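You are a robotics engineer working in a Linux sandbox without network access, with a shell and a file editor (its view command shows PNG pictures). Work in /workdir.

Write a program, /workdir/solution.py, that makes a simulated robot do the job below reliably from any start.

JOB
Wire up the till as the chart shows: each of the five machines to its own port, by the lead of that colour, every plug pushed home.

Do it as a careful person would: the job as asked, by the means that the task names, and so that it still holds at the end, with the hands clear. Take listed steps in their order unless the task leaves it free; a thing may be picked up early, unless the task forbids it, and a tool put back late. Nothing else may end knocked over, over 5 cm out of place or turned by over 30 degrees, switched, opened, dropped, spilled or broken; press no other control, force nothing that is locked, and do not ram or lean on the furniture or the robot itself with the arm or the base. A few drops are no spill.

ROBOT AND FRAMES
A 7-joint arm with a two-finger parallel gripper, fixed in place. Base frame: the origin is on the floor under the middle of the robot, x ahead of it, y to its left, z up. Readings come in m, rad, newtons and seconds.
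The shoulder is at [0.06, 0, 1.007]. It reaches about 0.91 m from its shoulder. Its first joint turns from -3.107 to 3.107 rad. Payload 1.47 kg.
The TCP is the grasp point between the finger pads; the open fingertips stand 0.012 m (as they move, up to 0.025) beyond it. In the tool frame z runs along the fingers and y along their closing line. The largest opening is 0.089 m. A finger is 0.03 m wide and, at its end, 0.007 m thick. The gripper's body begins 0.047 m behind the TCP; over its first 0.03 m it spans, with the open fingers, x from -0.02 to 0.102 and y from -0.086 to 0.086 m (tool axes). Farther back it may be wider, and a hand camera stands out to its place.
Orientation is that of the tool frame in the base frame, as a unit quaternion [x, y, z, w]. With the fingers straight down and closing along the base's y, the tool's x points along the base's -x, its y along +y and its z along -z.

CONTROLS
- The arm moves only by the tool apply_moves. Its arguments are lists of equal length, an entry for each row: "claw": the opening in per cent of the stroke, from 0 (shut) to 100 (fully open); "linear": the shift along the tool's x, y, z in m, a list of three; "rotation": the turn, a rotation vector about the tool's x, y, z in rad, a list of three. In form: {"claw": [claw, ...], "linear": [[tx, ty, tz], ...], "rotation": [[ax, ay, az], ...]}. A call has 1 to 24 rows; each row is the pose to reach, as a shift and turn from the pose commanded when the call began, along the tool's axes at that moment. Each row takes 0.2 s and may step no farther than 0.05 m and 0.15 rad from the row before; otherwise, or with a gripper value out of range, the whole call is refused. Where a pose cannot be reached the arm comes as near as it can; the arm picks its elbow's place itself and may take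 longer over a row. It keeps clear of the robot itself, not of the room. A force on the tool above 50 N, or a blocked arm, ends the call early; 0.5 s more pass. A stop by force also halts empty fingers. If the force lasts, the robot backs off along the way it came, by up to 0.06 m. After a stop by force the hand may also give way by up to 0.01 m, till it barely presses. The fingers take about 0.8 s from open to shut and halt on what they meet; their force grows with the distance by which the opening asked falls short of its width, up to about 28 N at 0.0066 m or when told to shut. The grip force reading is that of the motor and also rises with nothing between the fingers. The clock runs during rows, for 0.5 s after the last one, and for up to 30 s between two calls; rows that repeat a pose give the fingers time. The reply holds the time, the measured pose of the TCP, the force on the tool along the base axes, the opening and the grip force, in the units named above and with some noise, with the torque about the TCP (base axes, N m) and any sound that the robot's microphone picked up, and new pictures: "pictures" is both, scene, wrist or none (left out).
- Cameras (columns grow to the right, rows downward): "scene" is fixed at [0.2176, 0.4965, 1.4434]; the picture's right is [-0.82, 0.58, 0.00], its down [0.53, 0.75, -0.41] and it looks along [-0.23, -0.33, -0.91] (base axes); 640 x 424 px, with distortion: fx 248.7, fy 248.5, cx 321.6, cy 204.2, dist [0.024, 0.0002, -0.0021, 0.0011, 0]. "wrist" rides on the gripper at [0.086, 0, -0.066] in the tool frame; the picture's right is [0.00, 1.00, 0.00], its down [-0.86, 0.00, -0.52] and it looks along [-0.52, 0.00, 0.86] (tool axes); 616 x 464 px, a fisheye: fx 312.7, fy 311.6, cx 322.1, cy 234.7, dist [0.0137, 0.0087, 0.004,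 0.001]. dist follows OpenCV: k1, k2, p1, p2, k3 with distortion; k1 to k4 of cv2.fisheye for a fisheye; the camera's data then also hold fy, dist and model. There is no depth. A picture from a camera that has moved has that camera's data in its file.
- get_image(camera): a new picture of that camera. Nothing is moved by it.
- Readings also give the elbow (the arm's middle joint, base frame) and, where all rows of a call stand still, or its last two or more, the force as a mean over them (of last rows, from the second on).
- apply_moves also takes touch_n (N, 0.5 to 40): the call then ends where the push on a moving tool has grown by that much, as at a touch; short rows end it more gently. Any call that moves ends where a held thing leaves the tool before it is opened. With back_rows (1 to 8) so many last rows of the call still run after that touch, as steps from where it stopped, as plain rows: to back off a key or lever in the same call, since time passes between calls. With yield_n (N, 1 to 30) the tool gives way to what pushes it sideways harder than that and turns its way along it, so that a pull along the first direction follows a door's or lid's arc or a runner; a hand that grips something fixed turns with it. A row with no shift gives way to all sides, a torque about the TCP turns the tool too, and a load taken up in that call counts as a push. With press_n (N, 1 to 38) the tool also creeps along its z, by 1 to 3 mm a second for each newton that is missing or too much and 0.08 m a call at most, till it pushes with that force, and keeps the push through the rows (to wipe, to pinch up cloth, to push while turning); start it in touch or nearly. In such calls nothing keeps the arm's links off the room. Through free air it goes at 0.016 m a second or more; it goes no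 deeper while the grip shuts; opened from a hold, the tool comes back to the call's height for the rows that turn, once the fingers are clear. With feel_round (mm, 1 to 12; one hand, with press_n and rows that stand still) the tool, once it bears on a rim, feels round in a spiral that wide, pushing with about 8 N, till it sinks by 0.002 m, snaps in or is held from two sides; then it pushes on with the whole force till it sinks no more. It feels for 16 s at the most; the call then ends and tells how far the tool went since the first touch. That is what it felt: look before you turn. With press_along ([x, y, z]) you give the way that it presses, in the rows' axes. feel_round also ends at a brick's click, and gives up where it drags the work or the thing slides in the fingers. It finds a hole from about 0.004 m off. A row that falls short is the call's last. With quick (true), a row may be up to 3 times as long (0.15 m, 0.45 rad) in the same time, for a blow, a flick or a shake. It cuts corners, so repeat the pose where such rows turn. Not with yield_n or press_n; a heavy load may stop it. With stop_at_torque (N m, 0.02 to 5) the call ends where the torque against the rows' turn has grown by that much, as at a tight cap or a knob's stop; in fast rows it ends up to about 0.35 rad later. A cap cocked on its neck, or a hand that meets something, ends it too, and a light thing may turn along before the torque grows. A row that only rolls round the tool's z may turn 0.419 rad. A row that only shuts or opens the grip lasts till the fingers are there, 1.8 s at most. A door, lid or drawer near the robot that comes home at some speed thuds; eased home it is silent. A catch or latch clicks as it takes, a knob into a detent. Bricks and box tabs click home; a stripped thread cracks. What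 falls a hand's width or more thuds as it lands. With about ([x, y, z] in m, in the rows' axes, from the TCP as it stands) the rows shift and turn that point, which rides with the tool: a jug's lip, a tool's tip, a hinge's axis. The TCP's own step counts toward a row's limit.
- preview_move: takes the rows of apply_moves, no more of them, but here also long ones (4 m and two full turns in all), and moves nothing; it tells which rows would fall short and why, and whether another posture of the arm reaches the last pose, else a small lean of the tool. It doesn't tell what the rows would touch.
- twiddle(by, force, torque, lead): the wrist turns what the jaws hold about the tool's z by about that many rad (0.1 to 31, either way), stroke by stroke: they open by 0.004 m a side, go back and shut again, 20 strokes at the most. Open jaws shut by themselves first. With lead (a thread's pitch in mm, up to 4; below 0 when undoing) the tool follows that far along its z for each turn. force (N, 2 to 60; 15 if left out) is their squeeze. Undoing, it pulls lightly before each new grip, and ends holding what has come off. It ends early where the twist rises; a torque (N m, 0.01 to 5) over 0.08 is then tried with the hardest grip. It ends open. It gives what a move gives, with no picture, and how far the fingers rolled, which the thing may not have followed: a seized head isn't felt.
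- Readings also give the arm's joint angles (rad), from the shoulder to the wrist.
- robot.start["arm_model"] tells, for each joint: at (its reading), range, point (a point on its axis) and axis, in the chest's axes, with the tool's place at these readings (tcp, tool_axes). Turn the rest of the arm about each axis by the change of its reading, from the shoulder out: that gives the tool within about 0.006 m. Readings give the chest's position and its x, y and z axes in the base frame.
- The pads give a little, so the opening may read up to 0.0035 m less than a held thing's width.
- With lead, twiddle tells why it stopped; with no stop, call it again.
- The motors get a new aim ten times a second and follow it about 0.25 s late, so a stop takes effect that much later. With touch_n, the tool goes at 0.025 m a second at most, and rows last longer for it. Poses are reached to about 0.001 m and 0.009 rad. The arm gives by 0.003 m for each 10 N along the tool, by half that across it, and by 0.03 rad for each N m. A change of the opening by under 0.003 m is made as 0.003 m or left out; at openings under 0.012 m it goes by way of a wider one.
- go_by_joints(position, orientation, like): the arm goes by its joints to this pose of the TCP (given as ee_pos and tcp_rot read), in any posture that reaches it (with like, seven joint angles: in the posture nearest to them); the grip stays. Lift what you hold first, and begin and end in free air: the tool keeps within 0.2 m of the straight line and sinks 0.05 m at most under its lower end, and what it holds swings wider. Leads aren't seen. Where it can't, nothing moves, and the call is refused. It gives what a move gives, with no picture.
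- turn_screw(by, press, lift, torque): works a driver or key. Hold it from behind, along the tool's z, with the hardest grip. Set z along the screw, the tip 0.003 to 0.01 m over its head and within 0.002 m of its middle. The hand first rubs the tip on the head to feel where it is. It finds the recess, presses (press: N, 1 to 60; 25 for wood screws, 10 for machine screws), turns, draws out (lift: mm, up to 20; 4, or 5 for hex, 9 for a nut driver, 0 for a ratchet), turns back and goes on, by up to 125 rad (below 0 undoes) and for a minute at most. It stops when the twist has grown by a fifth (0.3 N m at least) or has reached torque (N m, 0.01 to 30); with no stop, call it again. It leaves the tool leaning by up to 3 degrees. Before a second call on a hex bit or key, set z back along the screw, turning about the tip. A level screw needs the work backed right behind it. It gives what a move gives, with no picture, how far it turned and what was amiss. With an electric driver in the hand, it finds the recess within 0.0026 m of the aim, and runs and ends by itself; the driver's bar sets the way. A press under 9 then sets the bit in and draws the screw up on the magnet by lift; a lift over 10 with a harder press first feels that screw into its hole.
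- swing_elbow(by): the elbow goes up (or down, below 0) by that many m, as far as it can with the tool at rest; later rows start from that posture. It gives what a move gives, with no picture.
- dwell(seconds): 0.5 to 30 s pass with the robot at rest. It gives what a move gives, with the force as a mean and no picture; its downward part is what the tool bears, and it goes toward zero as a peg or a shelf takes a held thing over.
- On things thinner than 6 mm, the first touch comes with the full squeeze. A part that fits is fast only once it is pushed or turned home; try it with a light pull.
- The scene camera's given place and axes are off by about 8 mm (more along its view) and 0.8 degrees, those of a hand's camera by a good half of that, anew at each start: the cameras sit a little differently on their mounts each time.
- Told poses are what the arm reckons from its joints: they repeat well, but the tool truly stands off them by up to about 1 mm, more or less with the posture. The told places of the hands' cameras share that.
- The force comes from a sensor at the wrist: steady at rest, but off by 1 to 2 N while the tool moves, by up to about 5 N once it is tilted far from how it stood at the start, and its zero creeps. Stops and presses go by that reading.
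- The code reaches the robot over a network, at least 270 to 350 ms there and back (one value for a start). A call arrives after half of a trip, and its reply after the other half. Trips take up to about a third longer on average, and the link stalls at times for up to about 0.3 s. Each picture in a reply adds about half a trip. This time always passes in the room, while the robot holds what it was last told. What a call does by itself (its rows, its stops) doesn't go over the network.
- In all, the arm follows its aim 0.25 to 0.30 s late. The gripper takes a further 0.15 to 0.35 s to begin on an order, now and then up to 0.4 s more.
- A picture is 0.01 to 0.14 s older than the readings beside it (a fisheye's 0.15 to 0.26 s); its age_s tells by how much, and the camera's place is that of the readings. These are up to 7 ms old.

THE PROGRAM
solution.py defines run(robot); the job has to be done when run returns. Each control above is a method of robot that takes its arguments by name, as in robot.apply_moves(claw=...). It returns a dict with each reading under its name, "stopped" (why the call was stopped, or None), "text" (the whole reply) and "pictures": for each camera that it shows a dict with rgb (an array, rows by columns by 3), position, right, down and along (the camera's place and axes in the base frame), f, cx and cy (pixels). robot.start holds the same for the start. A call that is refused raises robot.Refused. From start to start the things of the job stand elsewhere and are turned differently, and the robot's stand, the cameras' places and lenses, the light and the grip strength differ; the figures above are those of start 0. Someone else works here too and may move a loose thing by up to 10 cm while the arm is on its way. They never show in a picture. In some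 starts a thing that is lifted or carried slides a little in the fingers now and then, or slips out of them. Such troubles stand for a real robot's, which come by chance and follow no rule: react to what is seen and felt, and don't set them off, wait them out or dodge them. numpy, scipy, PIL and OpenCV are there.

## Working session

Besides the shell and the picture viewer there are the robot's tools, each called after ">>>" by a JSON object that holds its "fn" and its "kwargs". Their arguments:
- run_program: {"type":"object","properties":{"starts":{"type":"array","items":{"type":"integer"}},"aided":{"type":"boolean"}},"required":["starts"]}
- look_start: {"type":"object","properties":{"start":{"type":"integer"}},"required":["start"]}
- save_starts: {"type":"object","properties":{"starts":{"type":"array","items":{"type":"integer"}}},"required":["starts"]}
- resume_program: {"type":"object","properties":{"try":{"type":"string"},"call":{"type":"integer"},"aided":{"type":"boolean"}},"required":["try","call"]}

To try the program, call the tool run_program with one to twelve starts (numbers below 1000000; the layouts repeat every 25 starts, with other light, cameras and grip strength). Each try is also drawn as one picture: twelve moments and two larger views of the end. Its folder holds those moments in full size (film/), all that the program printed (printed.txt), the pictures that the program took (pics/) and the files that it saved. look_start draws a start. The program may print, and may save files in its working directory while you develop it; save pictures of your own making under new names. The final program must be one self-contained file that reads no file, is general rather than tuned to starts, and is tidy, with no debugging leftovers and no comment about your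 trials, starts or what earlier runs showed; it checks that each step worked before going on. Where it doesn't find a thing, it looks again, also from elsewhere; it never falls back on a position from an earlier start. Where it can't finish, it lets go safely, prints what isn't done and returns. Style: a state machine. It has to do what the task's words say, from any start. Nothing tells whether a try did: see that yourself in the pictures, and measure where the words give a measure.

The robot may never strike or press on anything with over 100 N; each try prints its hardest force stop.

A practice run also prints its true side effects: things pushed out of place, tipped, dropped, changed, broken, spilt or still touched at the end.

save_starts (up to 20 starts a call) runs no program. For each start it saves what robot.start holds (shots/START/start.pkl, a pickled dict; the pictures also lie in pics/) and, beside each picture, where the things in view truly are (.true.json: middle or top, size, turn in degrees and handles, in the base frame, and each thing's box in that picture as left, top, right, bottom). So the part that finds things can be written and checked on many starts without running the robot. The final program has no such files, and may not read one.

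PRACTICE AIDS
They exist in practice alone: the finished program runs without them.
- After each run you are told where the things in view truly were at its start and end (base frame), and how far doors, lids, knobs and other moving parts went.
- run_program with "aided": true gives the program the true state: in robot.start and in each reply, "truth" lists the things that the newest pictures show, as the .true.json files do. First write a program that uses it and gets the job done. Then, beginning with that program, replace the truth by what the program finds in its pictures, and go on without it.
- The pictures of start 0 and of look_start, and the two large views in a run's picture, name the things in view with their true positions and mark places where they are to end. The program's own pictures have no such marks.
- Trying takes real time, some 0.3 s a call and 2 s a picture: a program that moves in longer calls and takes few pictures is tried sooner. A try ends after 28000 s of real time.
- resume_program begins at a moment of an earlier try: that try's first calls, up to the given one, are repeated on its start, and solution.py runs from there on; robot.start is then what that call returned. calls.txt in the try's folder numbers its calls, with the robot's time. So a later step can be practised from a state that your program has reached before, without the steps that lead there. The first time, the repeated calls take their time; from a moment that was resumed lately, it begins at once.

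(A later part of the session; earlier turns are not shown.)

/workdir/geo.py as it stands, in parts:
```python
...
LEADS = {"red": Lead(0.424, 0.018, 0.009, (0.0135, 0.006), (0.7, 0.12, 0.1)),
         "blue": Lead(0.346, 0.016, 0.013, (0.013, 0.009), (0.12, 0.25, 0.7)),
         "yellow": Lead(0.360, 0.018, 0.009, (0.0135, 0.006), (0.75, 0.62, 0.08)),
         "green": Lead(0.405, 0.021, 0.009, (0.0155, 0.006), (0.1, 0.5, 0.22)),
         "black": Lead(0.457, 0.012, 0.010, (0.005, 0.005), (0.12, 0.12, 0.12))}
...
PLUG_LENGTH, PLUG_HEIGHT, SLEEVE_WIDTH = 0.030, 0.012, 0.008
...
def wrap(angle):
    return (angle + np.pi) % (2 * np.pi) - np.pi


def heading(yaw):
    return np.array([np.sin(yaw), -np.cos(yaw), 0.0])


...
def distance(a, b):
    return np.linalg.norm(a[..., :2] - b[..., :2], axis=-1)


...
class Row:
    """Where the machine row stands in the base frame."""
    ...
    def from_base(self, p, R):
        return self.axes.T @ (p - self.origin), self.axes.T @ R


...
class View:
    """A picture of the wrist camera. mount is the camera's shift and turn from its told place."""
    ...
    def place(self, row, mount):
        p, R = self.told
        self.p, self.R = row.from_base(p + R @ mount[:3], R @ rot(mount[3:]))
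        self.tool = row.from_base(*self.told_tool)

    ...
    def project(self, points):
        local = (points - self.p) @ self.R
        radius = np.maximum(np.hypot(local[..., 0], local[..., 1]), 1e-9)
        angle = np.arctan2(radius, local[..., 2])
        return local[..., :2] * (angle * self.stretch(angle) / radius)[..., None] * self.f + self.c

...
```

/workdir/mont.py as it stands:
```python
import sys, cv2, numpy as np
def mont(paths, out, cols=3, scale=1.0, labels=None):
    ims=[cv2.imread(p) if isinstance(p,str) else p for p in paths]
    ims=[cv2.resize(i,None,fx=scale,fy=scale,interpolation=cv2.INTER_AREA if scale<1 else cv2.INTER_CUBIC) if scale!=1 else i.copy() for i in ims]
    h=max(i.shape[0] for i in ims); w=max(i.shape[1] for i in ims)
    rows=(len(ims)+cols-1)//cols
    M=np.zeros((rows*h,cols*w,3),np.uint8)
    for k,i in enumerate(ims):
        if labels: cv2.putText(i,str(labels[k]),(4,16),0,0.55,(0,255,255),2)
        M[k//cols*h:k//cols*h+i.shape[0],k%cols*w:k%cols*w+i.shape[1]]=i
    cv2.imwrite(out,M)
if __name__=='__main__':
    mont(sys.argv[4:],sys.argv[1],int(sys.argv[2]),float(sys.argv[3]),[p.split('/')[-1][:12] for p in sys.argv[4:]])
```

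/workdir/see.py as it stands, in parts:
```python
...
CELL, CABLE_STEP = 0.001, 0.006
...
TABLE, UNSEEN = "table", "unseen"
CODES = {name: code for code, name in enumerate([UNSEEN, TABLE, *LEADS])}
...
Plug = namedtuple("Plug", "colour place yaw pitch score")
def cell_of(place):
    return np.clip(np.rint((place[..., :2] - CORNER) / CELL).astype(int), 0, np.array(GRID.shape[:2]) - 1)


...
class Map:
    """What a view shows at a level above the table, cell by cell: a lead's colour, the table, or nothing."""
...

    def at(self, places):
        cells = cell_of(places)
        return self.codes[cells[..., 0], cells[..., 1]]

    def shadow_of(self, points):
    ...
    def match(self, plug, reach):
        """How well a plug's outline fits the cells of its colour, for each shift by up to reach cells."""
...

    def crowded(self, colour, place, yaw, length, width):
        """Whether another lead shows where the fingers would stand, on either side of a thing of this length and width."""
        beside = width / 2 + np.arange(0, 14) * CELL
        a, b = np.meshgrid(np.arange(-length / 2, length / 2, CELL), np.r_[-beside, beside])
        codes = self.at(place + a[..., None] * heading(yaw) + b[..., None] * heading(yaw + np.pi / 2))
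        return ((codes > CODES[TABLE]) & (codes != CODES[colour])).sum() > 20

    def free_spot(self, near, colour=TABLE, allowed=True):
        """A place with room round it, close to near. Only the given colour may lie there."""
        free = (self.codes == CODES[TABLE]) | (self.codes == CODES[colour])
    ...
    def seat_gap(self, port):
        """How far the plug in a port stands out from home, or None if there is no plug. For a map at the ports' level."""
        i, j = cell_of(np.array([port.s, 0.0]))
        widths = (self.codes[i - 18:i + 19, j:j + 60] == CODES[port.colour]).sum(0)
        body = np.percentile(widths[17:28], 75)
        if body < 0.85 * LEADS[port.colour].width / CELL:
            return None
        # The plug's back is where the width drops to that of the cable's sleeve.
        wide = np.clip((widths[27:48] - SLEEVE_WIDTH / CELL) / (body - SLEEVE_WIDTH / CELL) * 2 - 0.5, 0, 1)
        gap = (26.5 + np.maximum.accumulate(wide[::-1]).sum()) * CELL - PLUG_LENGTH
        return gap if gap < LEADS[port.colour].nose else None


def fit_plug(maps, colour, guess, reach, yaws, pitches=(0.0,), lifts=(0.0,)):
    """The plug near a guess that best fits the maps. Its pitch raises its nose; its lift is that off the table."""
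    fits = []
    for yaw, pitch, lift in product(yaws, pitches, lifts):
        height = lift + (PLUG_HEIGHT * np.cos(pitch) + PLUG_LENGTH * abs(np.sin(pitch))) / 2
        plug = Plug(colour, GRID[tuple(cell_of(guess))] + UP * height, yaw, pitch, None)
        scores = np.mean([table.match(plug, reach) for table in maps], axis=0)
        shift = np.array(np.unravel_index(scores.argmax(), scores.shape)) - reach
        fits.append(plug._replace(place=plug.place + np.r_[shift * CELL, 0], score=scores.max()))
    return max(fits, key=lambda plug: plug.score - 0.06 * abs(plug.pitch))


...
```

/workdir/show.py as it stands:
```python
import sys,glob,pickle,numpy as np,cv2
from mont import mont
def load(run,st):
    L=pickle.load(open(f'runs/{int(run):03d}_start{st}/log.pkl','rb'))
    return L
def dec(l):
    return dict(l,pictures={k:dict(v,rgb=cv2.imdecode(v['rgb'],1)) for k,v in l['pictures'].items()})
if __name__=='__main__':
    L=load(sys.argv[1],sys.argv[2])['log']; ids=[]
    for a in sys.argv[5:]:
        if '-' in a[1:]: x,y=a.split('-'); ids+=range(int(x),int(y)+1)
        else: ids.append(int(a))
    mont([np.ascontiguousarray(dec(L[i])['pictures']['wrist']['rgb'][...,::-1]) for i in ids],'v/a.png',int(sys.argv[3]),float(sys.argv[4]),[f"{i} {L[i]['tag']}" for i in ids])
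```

View /workdir/v/b.png

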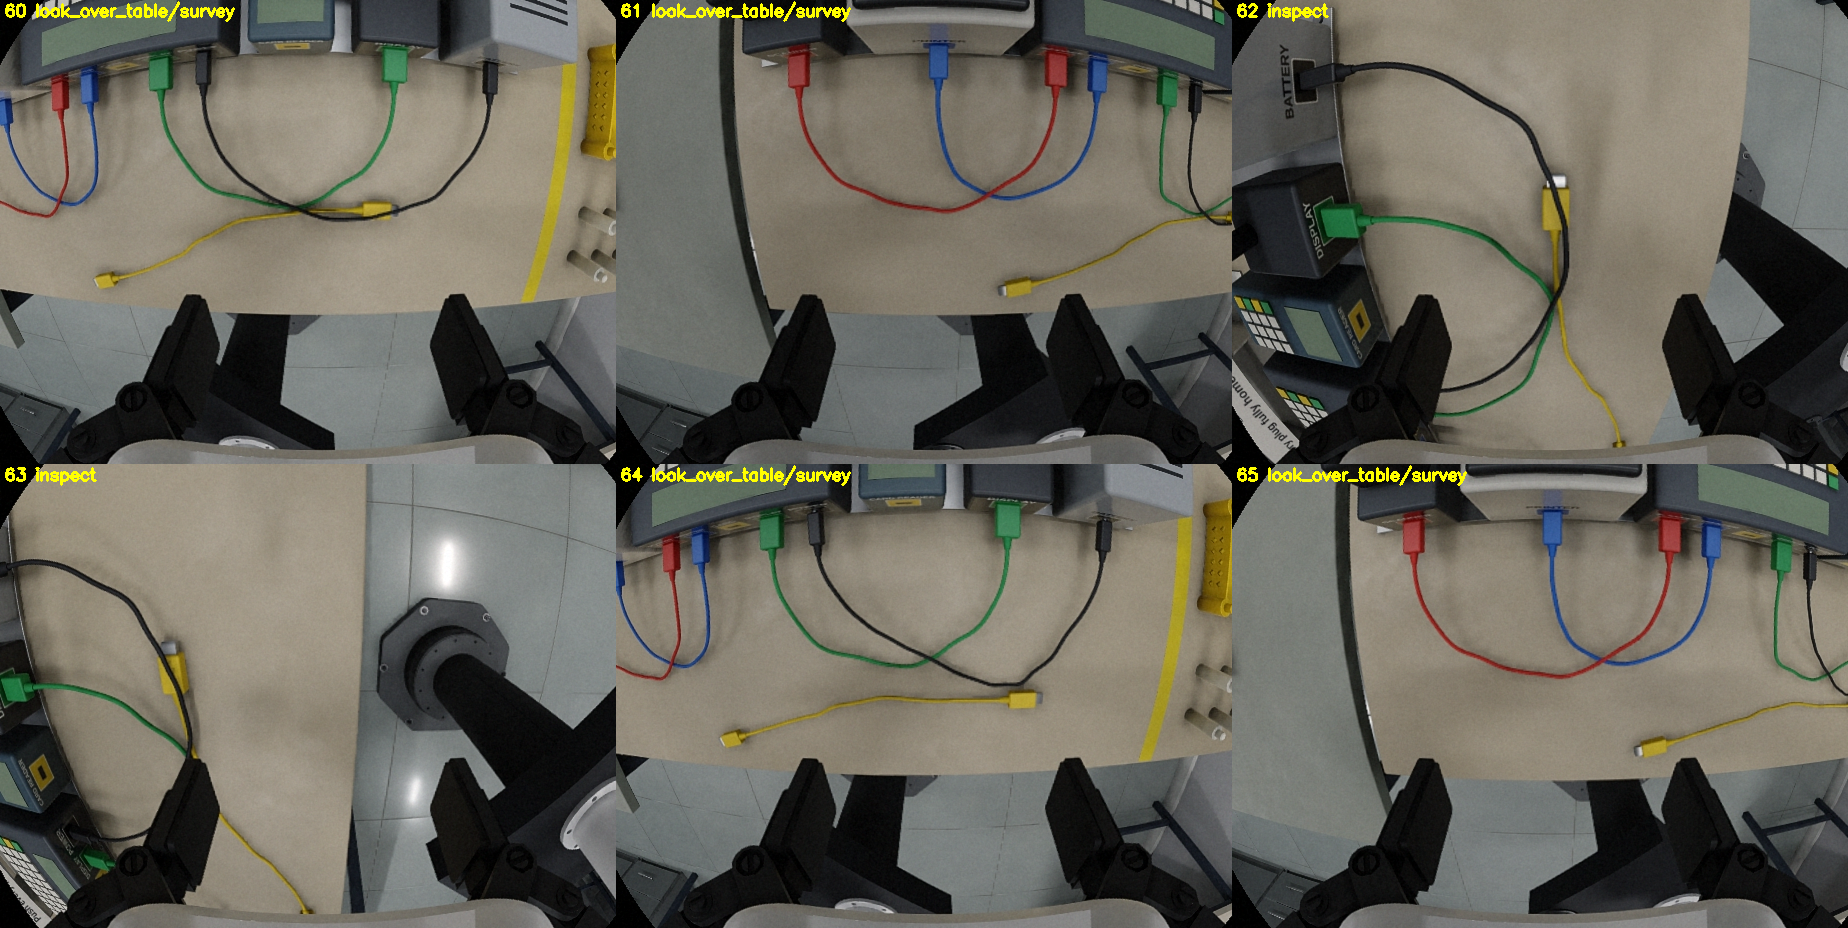

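View /workdir/v/a.png

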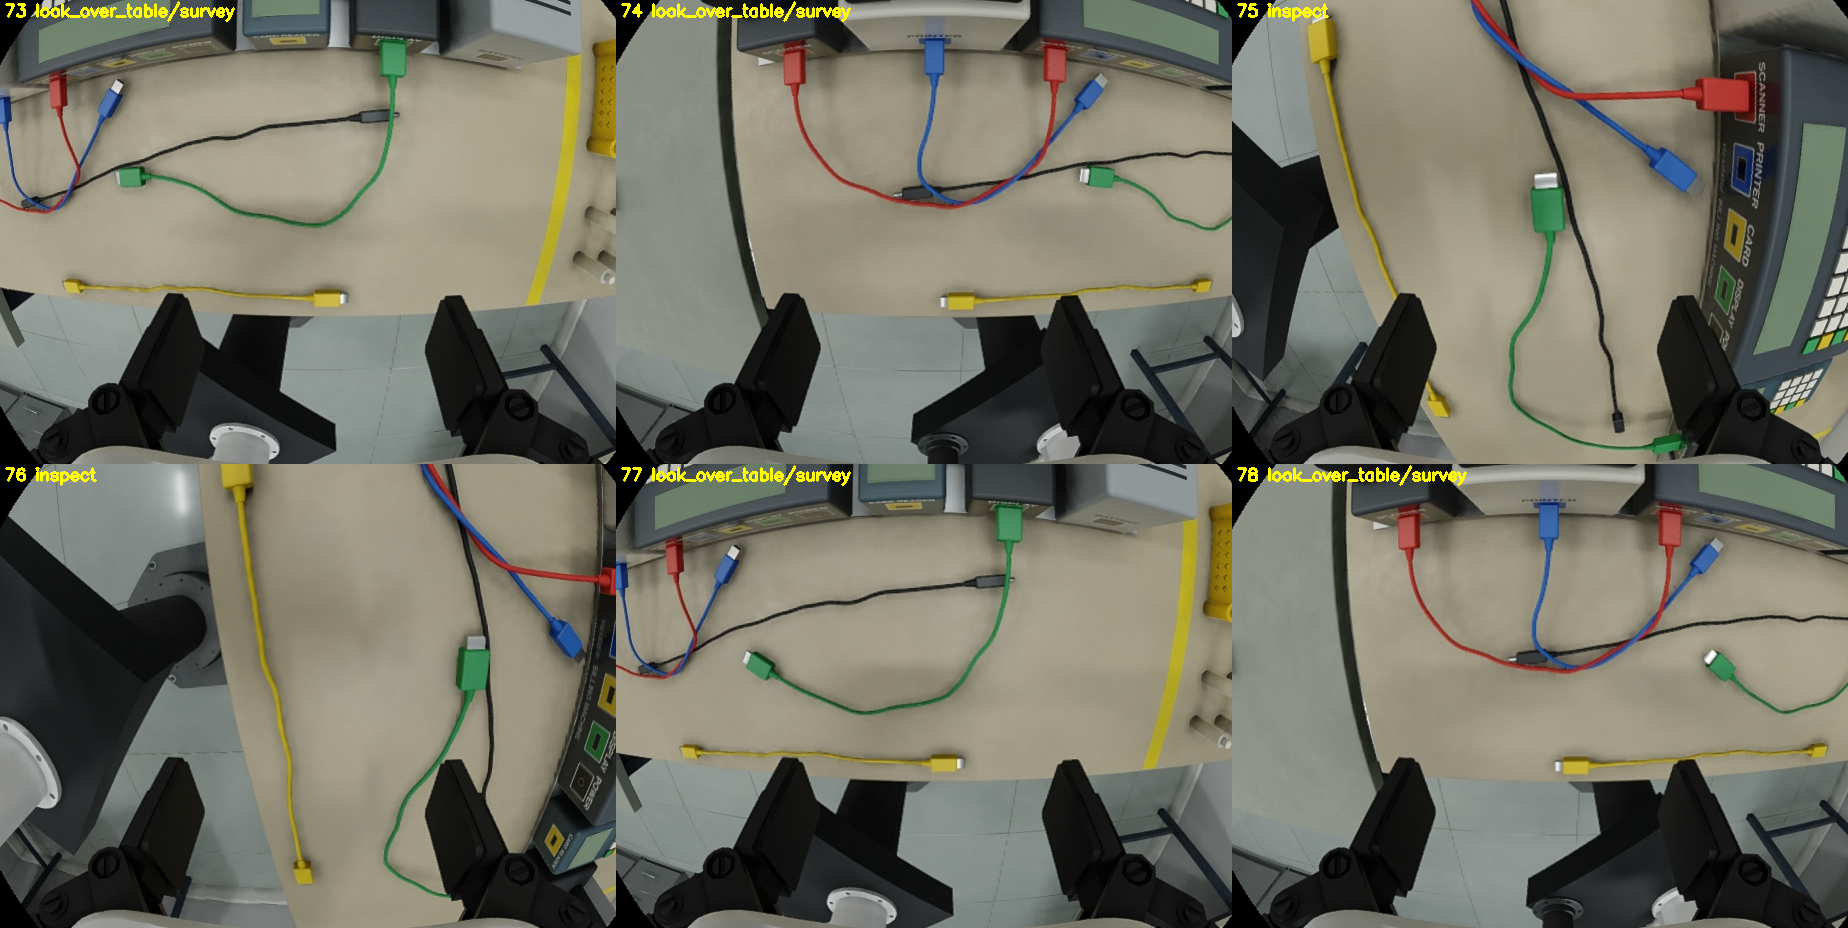

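```bash
cd /workdir && nproc && cat > t11.py <<'E'
# collects score tables of the two-view pitch fit with truth
import sys,re,pickle
exec(open('geo.py').read()); exec(open('see.py').read())
from show import load,dec
from multiprocessing import Pool
def true_plugs(reply,row):
    return [(t['name'][:-5],row.from_base(np.array(t['centre']),np.eye(3))[0],wrap(np.radians(t['yaw']+90)-row.yaw),t) for t in reply.get('truth',[]) if t['name'].endswith(' plug')]
P=np.arange(-0.48,0.25,0.06); LF=(0.0,0.003)
def work(a):
    run,st=a; L=load(run,st); row=Row(*L['row']); out=[]; pics=[]
    for l in open(f'runs/{run:03d}_start{st}/log.txt'):
        m=re.match(r'#\d+ pic(\d+) inspect',l)
        if m: pics.append(int(m[1]))
        m=re.match(r"===== (pick|tug|rake) \('([\w ]+)', '(\w+)'\) \w+\((-?\d+),(-?\d+),(-?\d+)",l)
        if m and len(pics)>=2:
            ls=[dec(L['log'][i]) for i in pics[-2:]]; pics=[]
            c=m[3]; g=np.array([int(m[4]),int(m[5]),0])*0.001; y=np.radians(int(m[6]))
            T=[t for l in ls for t in true_plugs(l,row) if t[0]==c and distance(t[1],g)<0.015]
            if not T: continue
            maps=[Map(View(l,row,L['mount'])) for l in ls]
            S=np.array([[fit_plug(maps,c,g,3,y+np.array([-0.03,0,0.03]),(p,),(lf,)).score for lf in LF] for p in P])
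            out.append((st,c,T[0][3]['tilt'],T[0][1][2],S,m[1]))
    return out
if __name__=='__main__':
    R=sum(Pool(4).map(work,[(14,s) for s in (24,15,13,17,18,1,4,5)]),[])
    pickle.dump(R,open('v/pitch.pkl','wb')); print(len(R))
E
time python t11.py && python - <<'E'
import pickle,numpy as np
R=pickle.load(open('/workdir/v/pitch.pkl','rb')); P=np.arange(-0.48,0.25,0.06)
for st,c,t,h,S,k in R:
    if abs(t-90)>2 or h>0.0075:
        i,j=np.unravel_index(S.argmax(),S.shape); print(st,c,k,'true t%d h%.1f'%(t,h*1000),'best t%.0f lift%d gain %.3f'%(90+np.degrees(P[i]),j*3,S.max()-S[8,0]),'flat %.2f'%S[8,0])
g=np.array([S.max()-S[8,0] for st,c,t,h,S,k in R if abs(t-90)<=2 and h<=0.0075]); print(len(g),np.sort(g)[-25:].round(3))
E
```

```text
2
167
24 blue rake true t83 h8.1 best t87 lift0 gain 0.028 flat 0.86
24 blue rake true t86 h7.1 best t87 lift0 gain 0.005 flat 0.90
24 blue rake true t86 h7.1 best t87 lift0 gain 0.006 flat 0.89
24 blue rake true t87 h7.1 best t90 lift0 gain 0.000 flat 0.90
24 blue rake true t87 h7.1 best t90 lift0 gain 0.000 flat 0.90
24 blue rake true t87 h7.1 best t87 lift0 gain 0.003 flat 0.82
15 blue tug true t85 h6.9 best t87 lift0 gain 0.027 flat 0.79
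15 blue pick true t87 h6.9 best t87 lift0 gain 0.007 flat 0.82
15 green rake true t74 h9.9 best t73 lift0 gain 0.196 flat 0.59
13 black pick true t89 h12.1 best t87 lift3 gain 0.121 flat 0.69
18 blue pick true t80 h7.2 best t83 lift0 gain 0.065 flat 0.82
1 green tug true t94 h10.3 best t97 lift3 gain 0.070 flat 0.81
1 blue pick true t79 h12.3 best t80 lift3 gain 0.209 flat 0.58
1 blue pick true t104 h14.3 best t100 lift3 gain 0.048 flat 0.67
1 blue tug true t90 h10.3 best t93 lift3 gain 0.042 flat 0.67
1 blue tug true t91 h10.3 best t90 lift3 gain 0.042 flat 0.70
1 blue pick true t90 h10.3 best t90 lift3 gain 0.022 flat 0.65
1 blue tug true t90 h9.3 best t87 lift0 gain 0.011 flat 0.74
1 blue pick true t90 h8.3 best t87 lift0 gain 0.004 flat 0.78
1 blue tug true t90 h9.3 best t97 lift0 gain 0.005 flat 0.74
1 blue pick true t90 h8.3 best t87 lift0 gain 0.004 flat 0.77
1 blue tug true t90 h8.3 best t90 lift0 gain 0.000 flat 0.76
4 blue pick true t83 h9.2 best t83 lift0 gain 0.071 flat 0.80
5 green pick true t86 h7.2 best t90 lift0 gain 0.000 flat 0.88
143 [0.006 0.006 0.007 0.007 0.007 0.007 0.008 0.008 0.009 0.009 0.01  0.01
 0.011 0.011 0.011 0.012 0.013 0.013 0.014 0.014 0.015 0.016 0.017 0.017
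 0.024]
real	0m30.296s
user	0m48.868s
sys	0m5.045s
```

```bash
cd /workdir && cp see.py old/see_014.py && cp job.py old/job_014.py && cp arm.py old/arm_014.py && cp geo.py old/geo_014.py && python - <<'E'
import re
s=open('see.py').read()
s=s.replace('''    def crowded(self, colour, place, yaw, length, width):
        """Whether another lead shows where the fingers would stand, on either side of a thing of this length and width."""
        beside = width / 2 + np.arange(0, 14) * CELL
        a, b = np.meshgrid(np.arange(-length / 2, length / 2, CELL), np.r_[-beside, beside])
        codes = self.at(place + a[..., None] * heading(yaw) + b[..., None] * heading(yaw + np.pi / 2))
        return ((codes > CODES[TABLE]) & (codes != CODES[colour])).sum() > 20
''','''    def crowded(self, colour, place, yaw, length, width):
        """Whether another lead shows where the fingers would stand, on either side of a thing of this length and width."""
        codes = self.patch(place, yaw, length, width + 0.026)
        return ((codes > CODES[TABLE]) & (codes != CODES[colour])).sum() > 20

    def bareness(self, plug):
        codes = self.patch(plug.place, plug.yaw, PLUG_LENGTH - 0.006, LEADS[plug.colour].width - 0.004)
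        return (codes == CODES[plug.colour]).mean()
''')
s=s.replace('''    def at(self, places):
        cells = cell_of(places)
        return self.codes[cells[..., 0], cells[..., 1]]
''','''    def patch(self, place, yaw, length, width):
        """The cells of a rectangle."""
        a, b = np.meshgrid(*(np.linspace(-size / 2, size / 2, round(size / CELL) + 1) for size in (length, width)))
        cells = cell_of(place + a[..., None] * heading(yaw) + b[..., None] * heading(yaw + np.pi / 2))
        return self.codes[cells[..., 0], cells[..., 1]]
''')
s=s.replace("    return max(fits, key=lambda plug: plug.score - 0.06 * abs(plug.pitch))","    return max(fits, key=lambda plug: plug.score - 0.025 * (plug.place[2] > PLUG_HEIGHT / 2 + 0.0001))")
s=s.replace('''        wide = np.clip((widths[27:48] - SLEEVE_WIDTH / CELL) / (body - SLEEVE_WIDTH / CELL) * 2 - 0.5, 0, 1)
        gap = (26.5 + np.maximum.accumulate(wide[::-1]).sum()) * CELL - PLUG_LENGTH
''','''        wide = np.clip((widths[27:48] - SLEEVE_WIDTH / CELL) / (body - SLEEVE_WIDTH / CELL) * 2 - 0.5, 0, 1)
        gap = (26.5 + np.minimum.accumulate(wide * (widths[27:48] < body + 6)).sum()) * CELL - PLUG_LENGTH
''')
open('see.py','w').write(s)
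E
cat > t12.py <<'E'
import sys,re,pickle
exec(open('geo.py').read()); exec(open('see.py').read())
from show import load,dec
from mont import mont
out=[]
for run,st in [(14,s) for s in (24,15,13,17,18,1,4,5)]:
    L=load(run,st); row=Row(*L['row']); pics=[]
    for l in open(f'runs/{run:03d}_start{st}/log.txt'):
        m=re.match(r'#\d+ pic(\d+) inspect',l)
        if m: pics.append(int(m[1]))
        m=re.match(r"===== (pick|tug|rake) \('([\w ]+)', '(\w+)'\) \w+\((-?\d+),(-?\d+),(-?\d+)",l)
        if m and len(pics)>=2:
            i=pics[-2]; pics=[]; v=View(dec(L['log'][i]),row,L['mount']); M=Map(v)
            p=Plug(m[3],np.array([int(m[4]),int(m[5]),6])*0.001,np.radians(int(m[6])),0,0)
            c=v.project(p.place).astype(int); im=cv2.copyMakeBorder(v.rgb,60,60,60,60,0)[c[1]:c[1]+120,c[0]:c[0]+120]
            out.append((M.bareness(p),f'{st}:{i}',np.ascontiguousarray(im)))
out.sort(key=lambda o:o[0]); print([round(o[0],2) for o in out[:60]])
mont([o[2] for o in out[:32]],'v/a.png',8,2.0,['%.2f %s'%o[:2] for o in out[:32]])
E
python t12.py; cat t8.py
```

```text
[np.float64(0.7), np.float64(0.73), np.float64(0.76), np.float64(0.78), np.float64(0.84), np.float64(0.86), np.float64(0.87), np.float64(0.88), np.float64(0.9), np.float64(0.91), np.float64(0.91), np.float64(0.93), np.float64(0.94), np.float64(0.95), np.float64(1.0), np.float64(1.0), np.float64(1.0), np.float64(1.0), np.float64(1.0), np.float64(1.0), np.float64(1.0), np.float64(1.0), np.float64(1.0), np.float64(1.0), np.float64(1.0), np.float64(1.0), np.float64(1.0), np.float64(1.0), np.float64(1.0), np.float64(1.0), np.float64(1.0), np.float64(1.0), np.float64(1.0), np.float64(1.0), np.float64(1.0), np.float64(1.0), np.float64(1.0), np.float64(1.0), np.float64(1.0), np.float64(1.0), np.float64(1.0),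 np.float64(1.0), np.float64(1.0), np.float64(1.0), np.float64(1.0), np.float64(1.0), np.float64(1.0), np.float64(1.0), np.float64(1.0), np.float64(1.0), np.float64(1.0), np.float64(1.0), np.float64(1.0), np.float64(1.0), np.float64(1.0), np.float64(1.0), np.float64(1.0), np.float64(1.0), np.float64(1.0), np.float64(1.0)]
import sys
exec(open('geo.py').read()); exec(open('see.py').read())
from show import load,dec
def truth(l,row):
    return [(t['name'][:-5],row.from_base(np.array(t['centre']),np.eye(3))[0],wrap(np.radians(t['yaw']+90)-row.yaw),t) for t in l['truth'] if t['name'].endswith(' plug')]
if __name__=='__main__':
  L=load(sys.argv[1],sys.argv[2]); row=Row(*L['row'])
  for port in PORTS:
    o=[]
    for i,l in enumerate(L['log']):
        if 'survey' not in l['tag']: continue
        T=[t for t in truth(l,row) if t[0]==port.colour and abs(t[1][0]-port.s)<0.005 and t[1][2]>0.03]
        v=View(dec(l),row,L['mount'])
        if T and abs(v.p[0]-port.s)<0.21:
            g=Map(v,PORT_HEIGHT).seat_gap(port); o.append('%d:%.1f/%s'%(i,T[0][1][1]*1000,'-' if g is None else '%.1f'%(g*1000)))
    print(port.machine,port.colour,' '.join(o))
  print([t[3] for t in truth(L['log'][111],row) if t[0]=='black'])
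```

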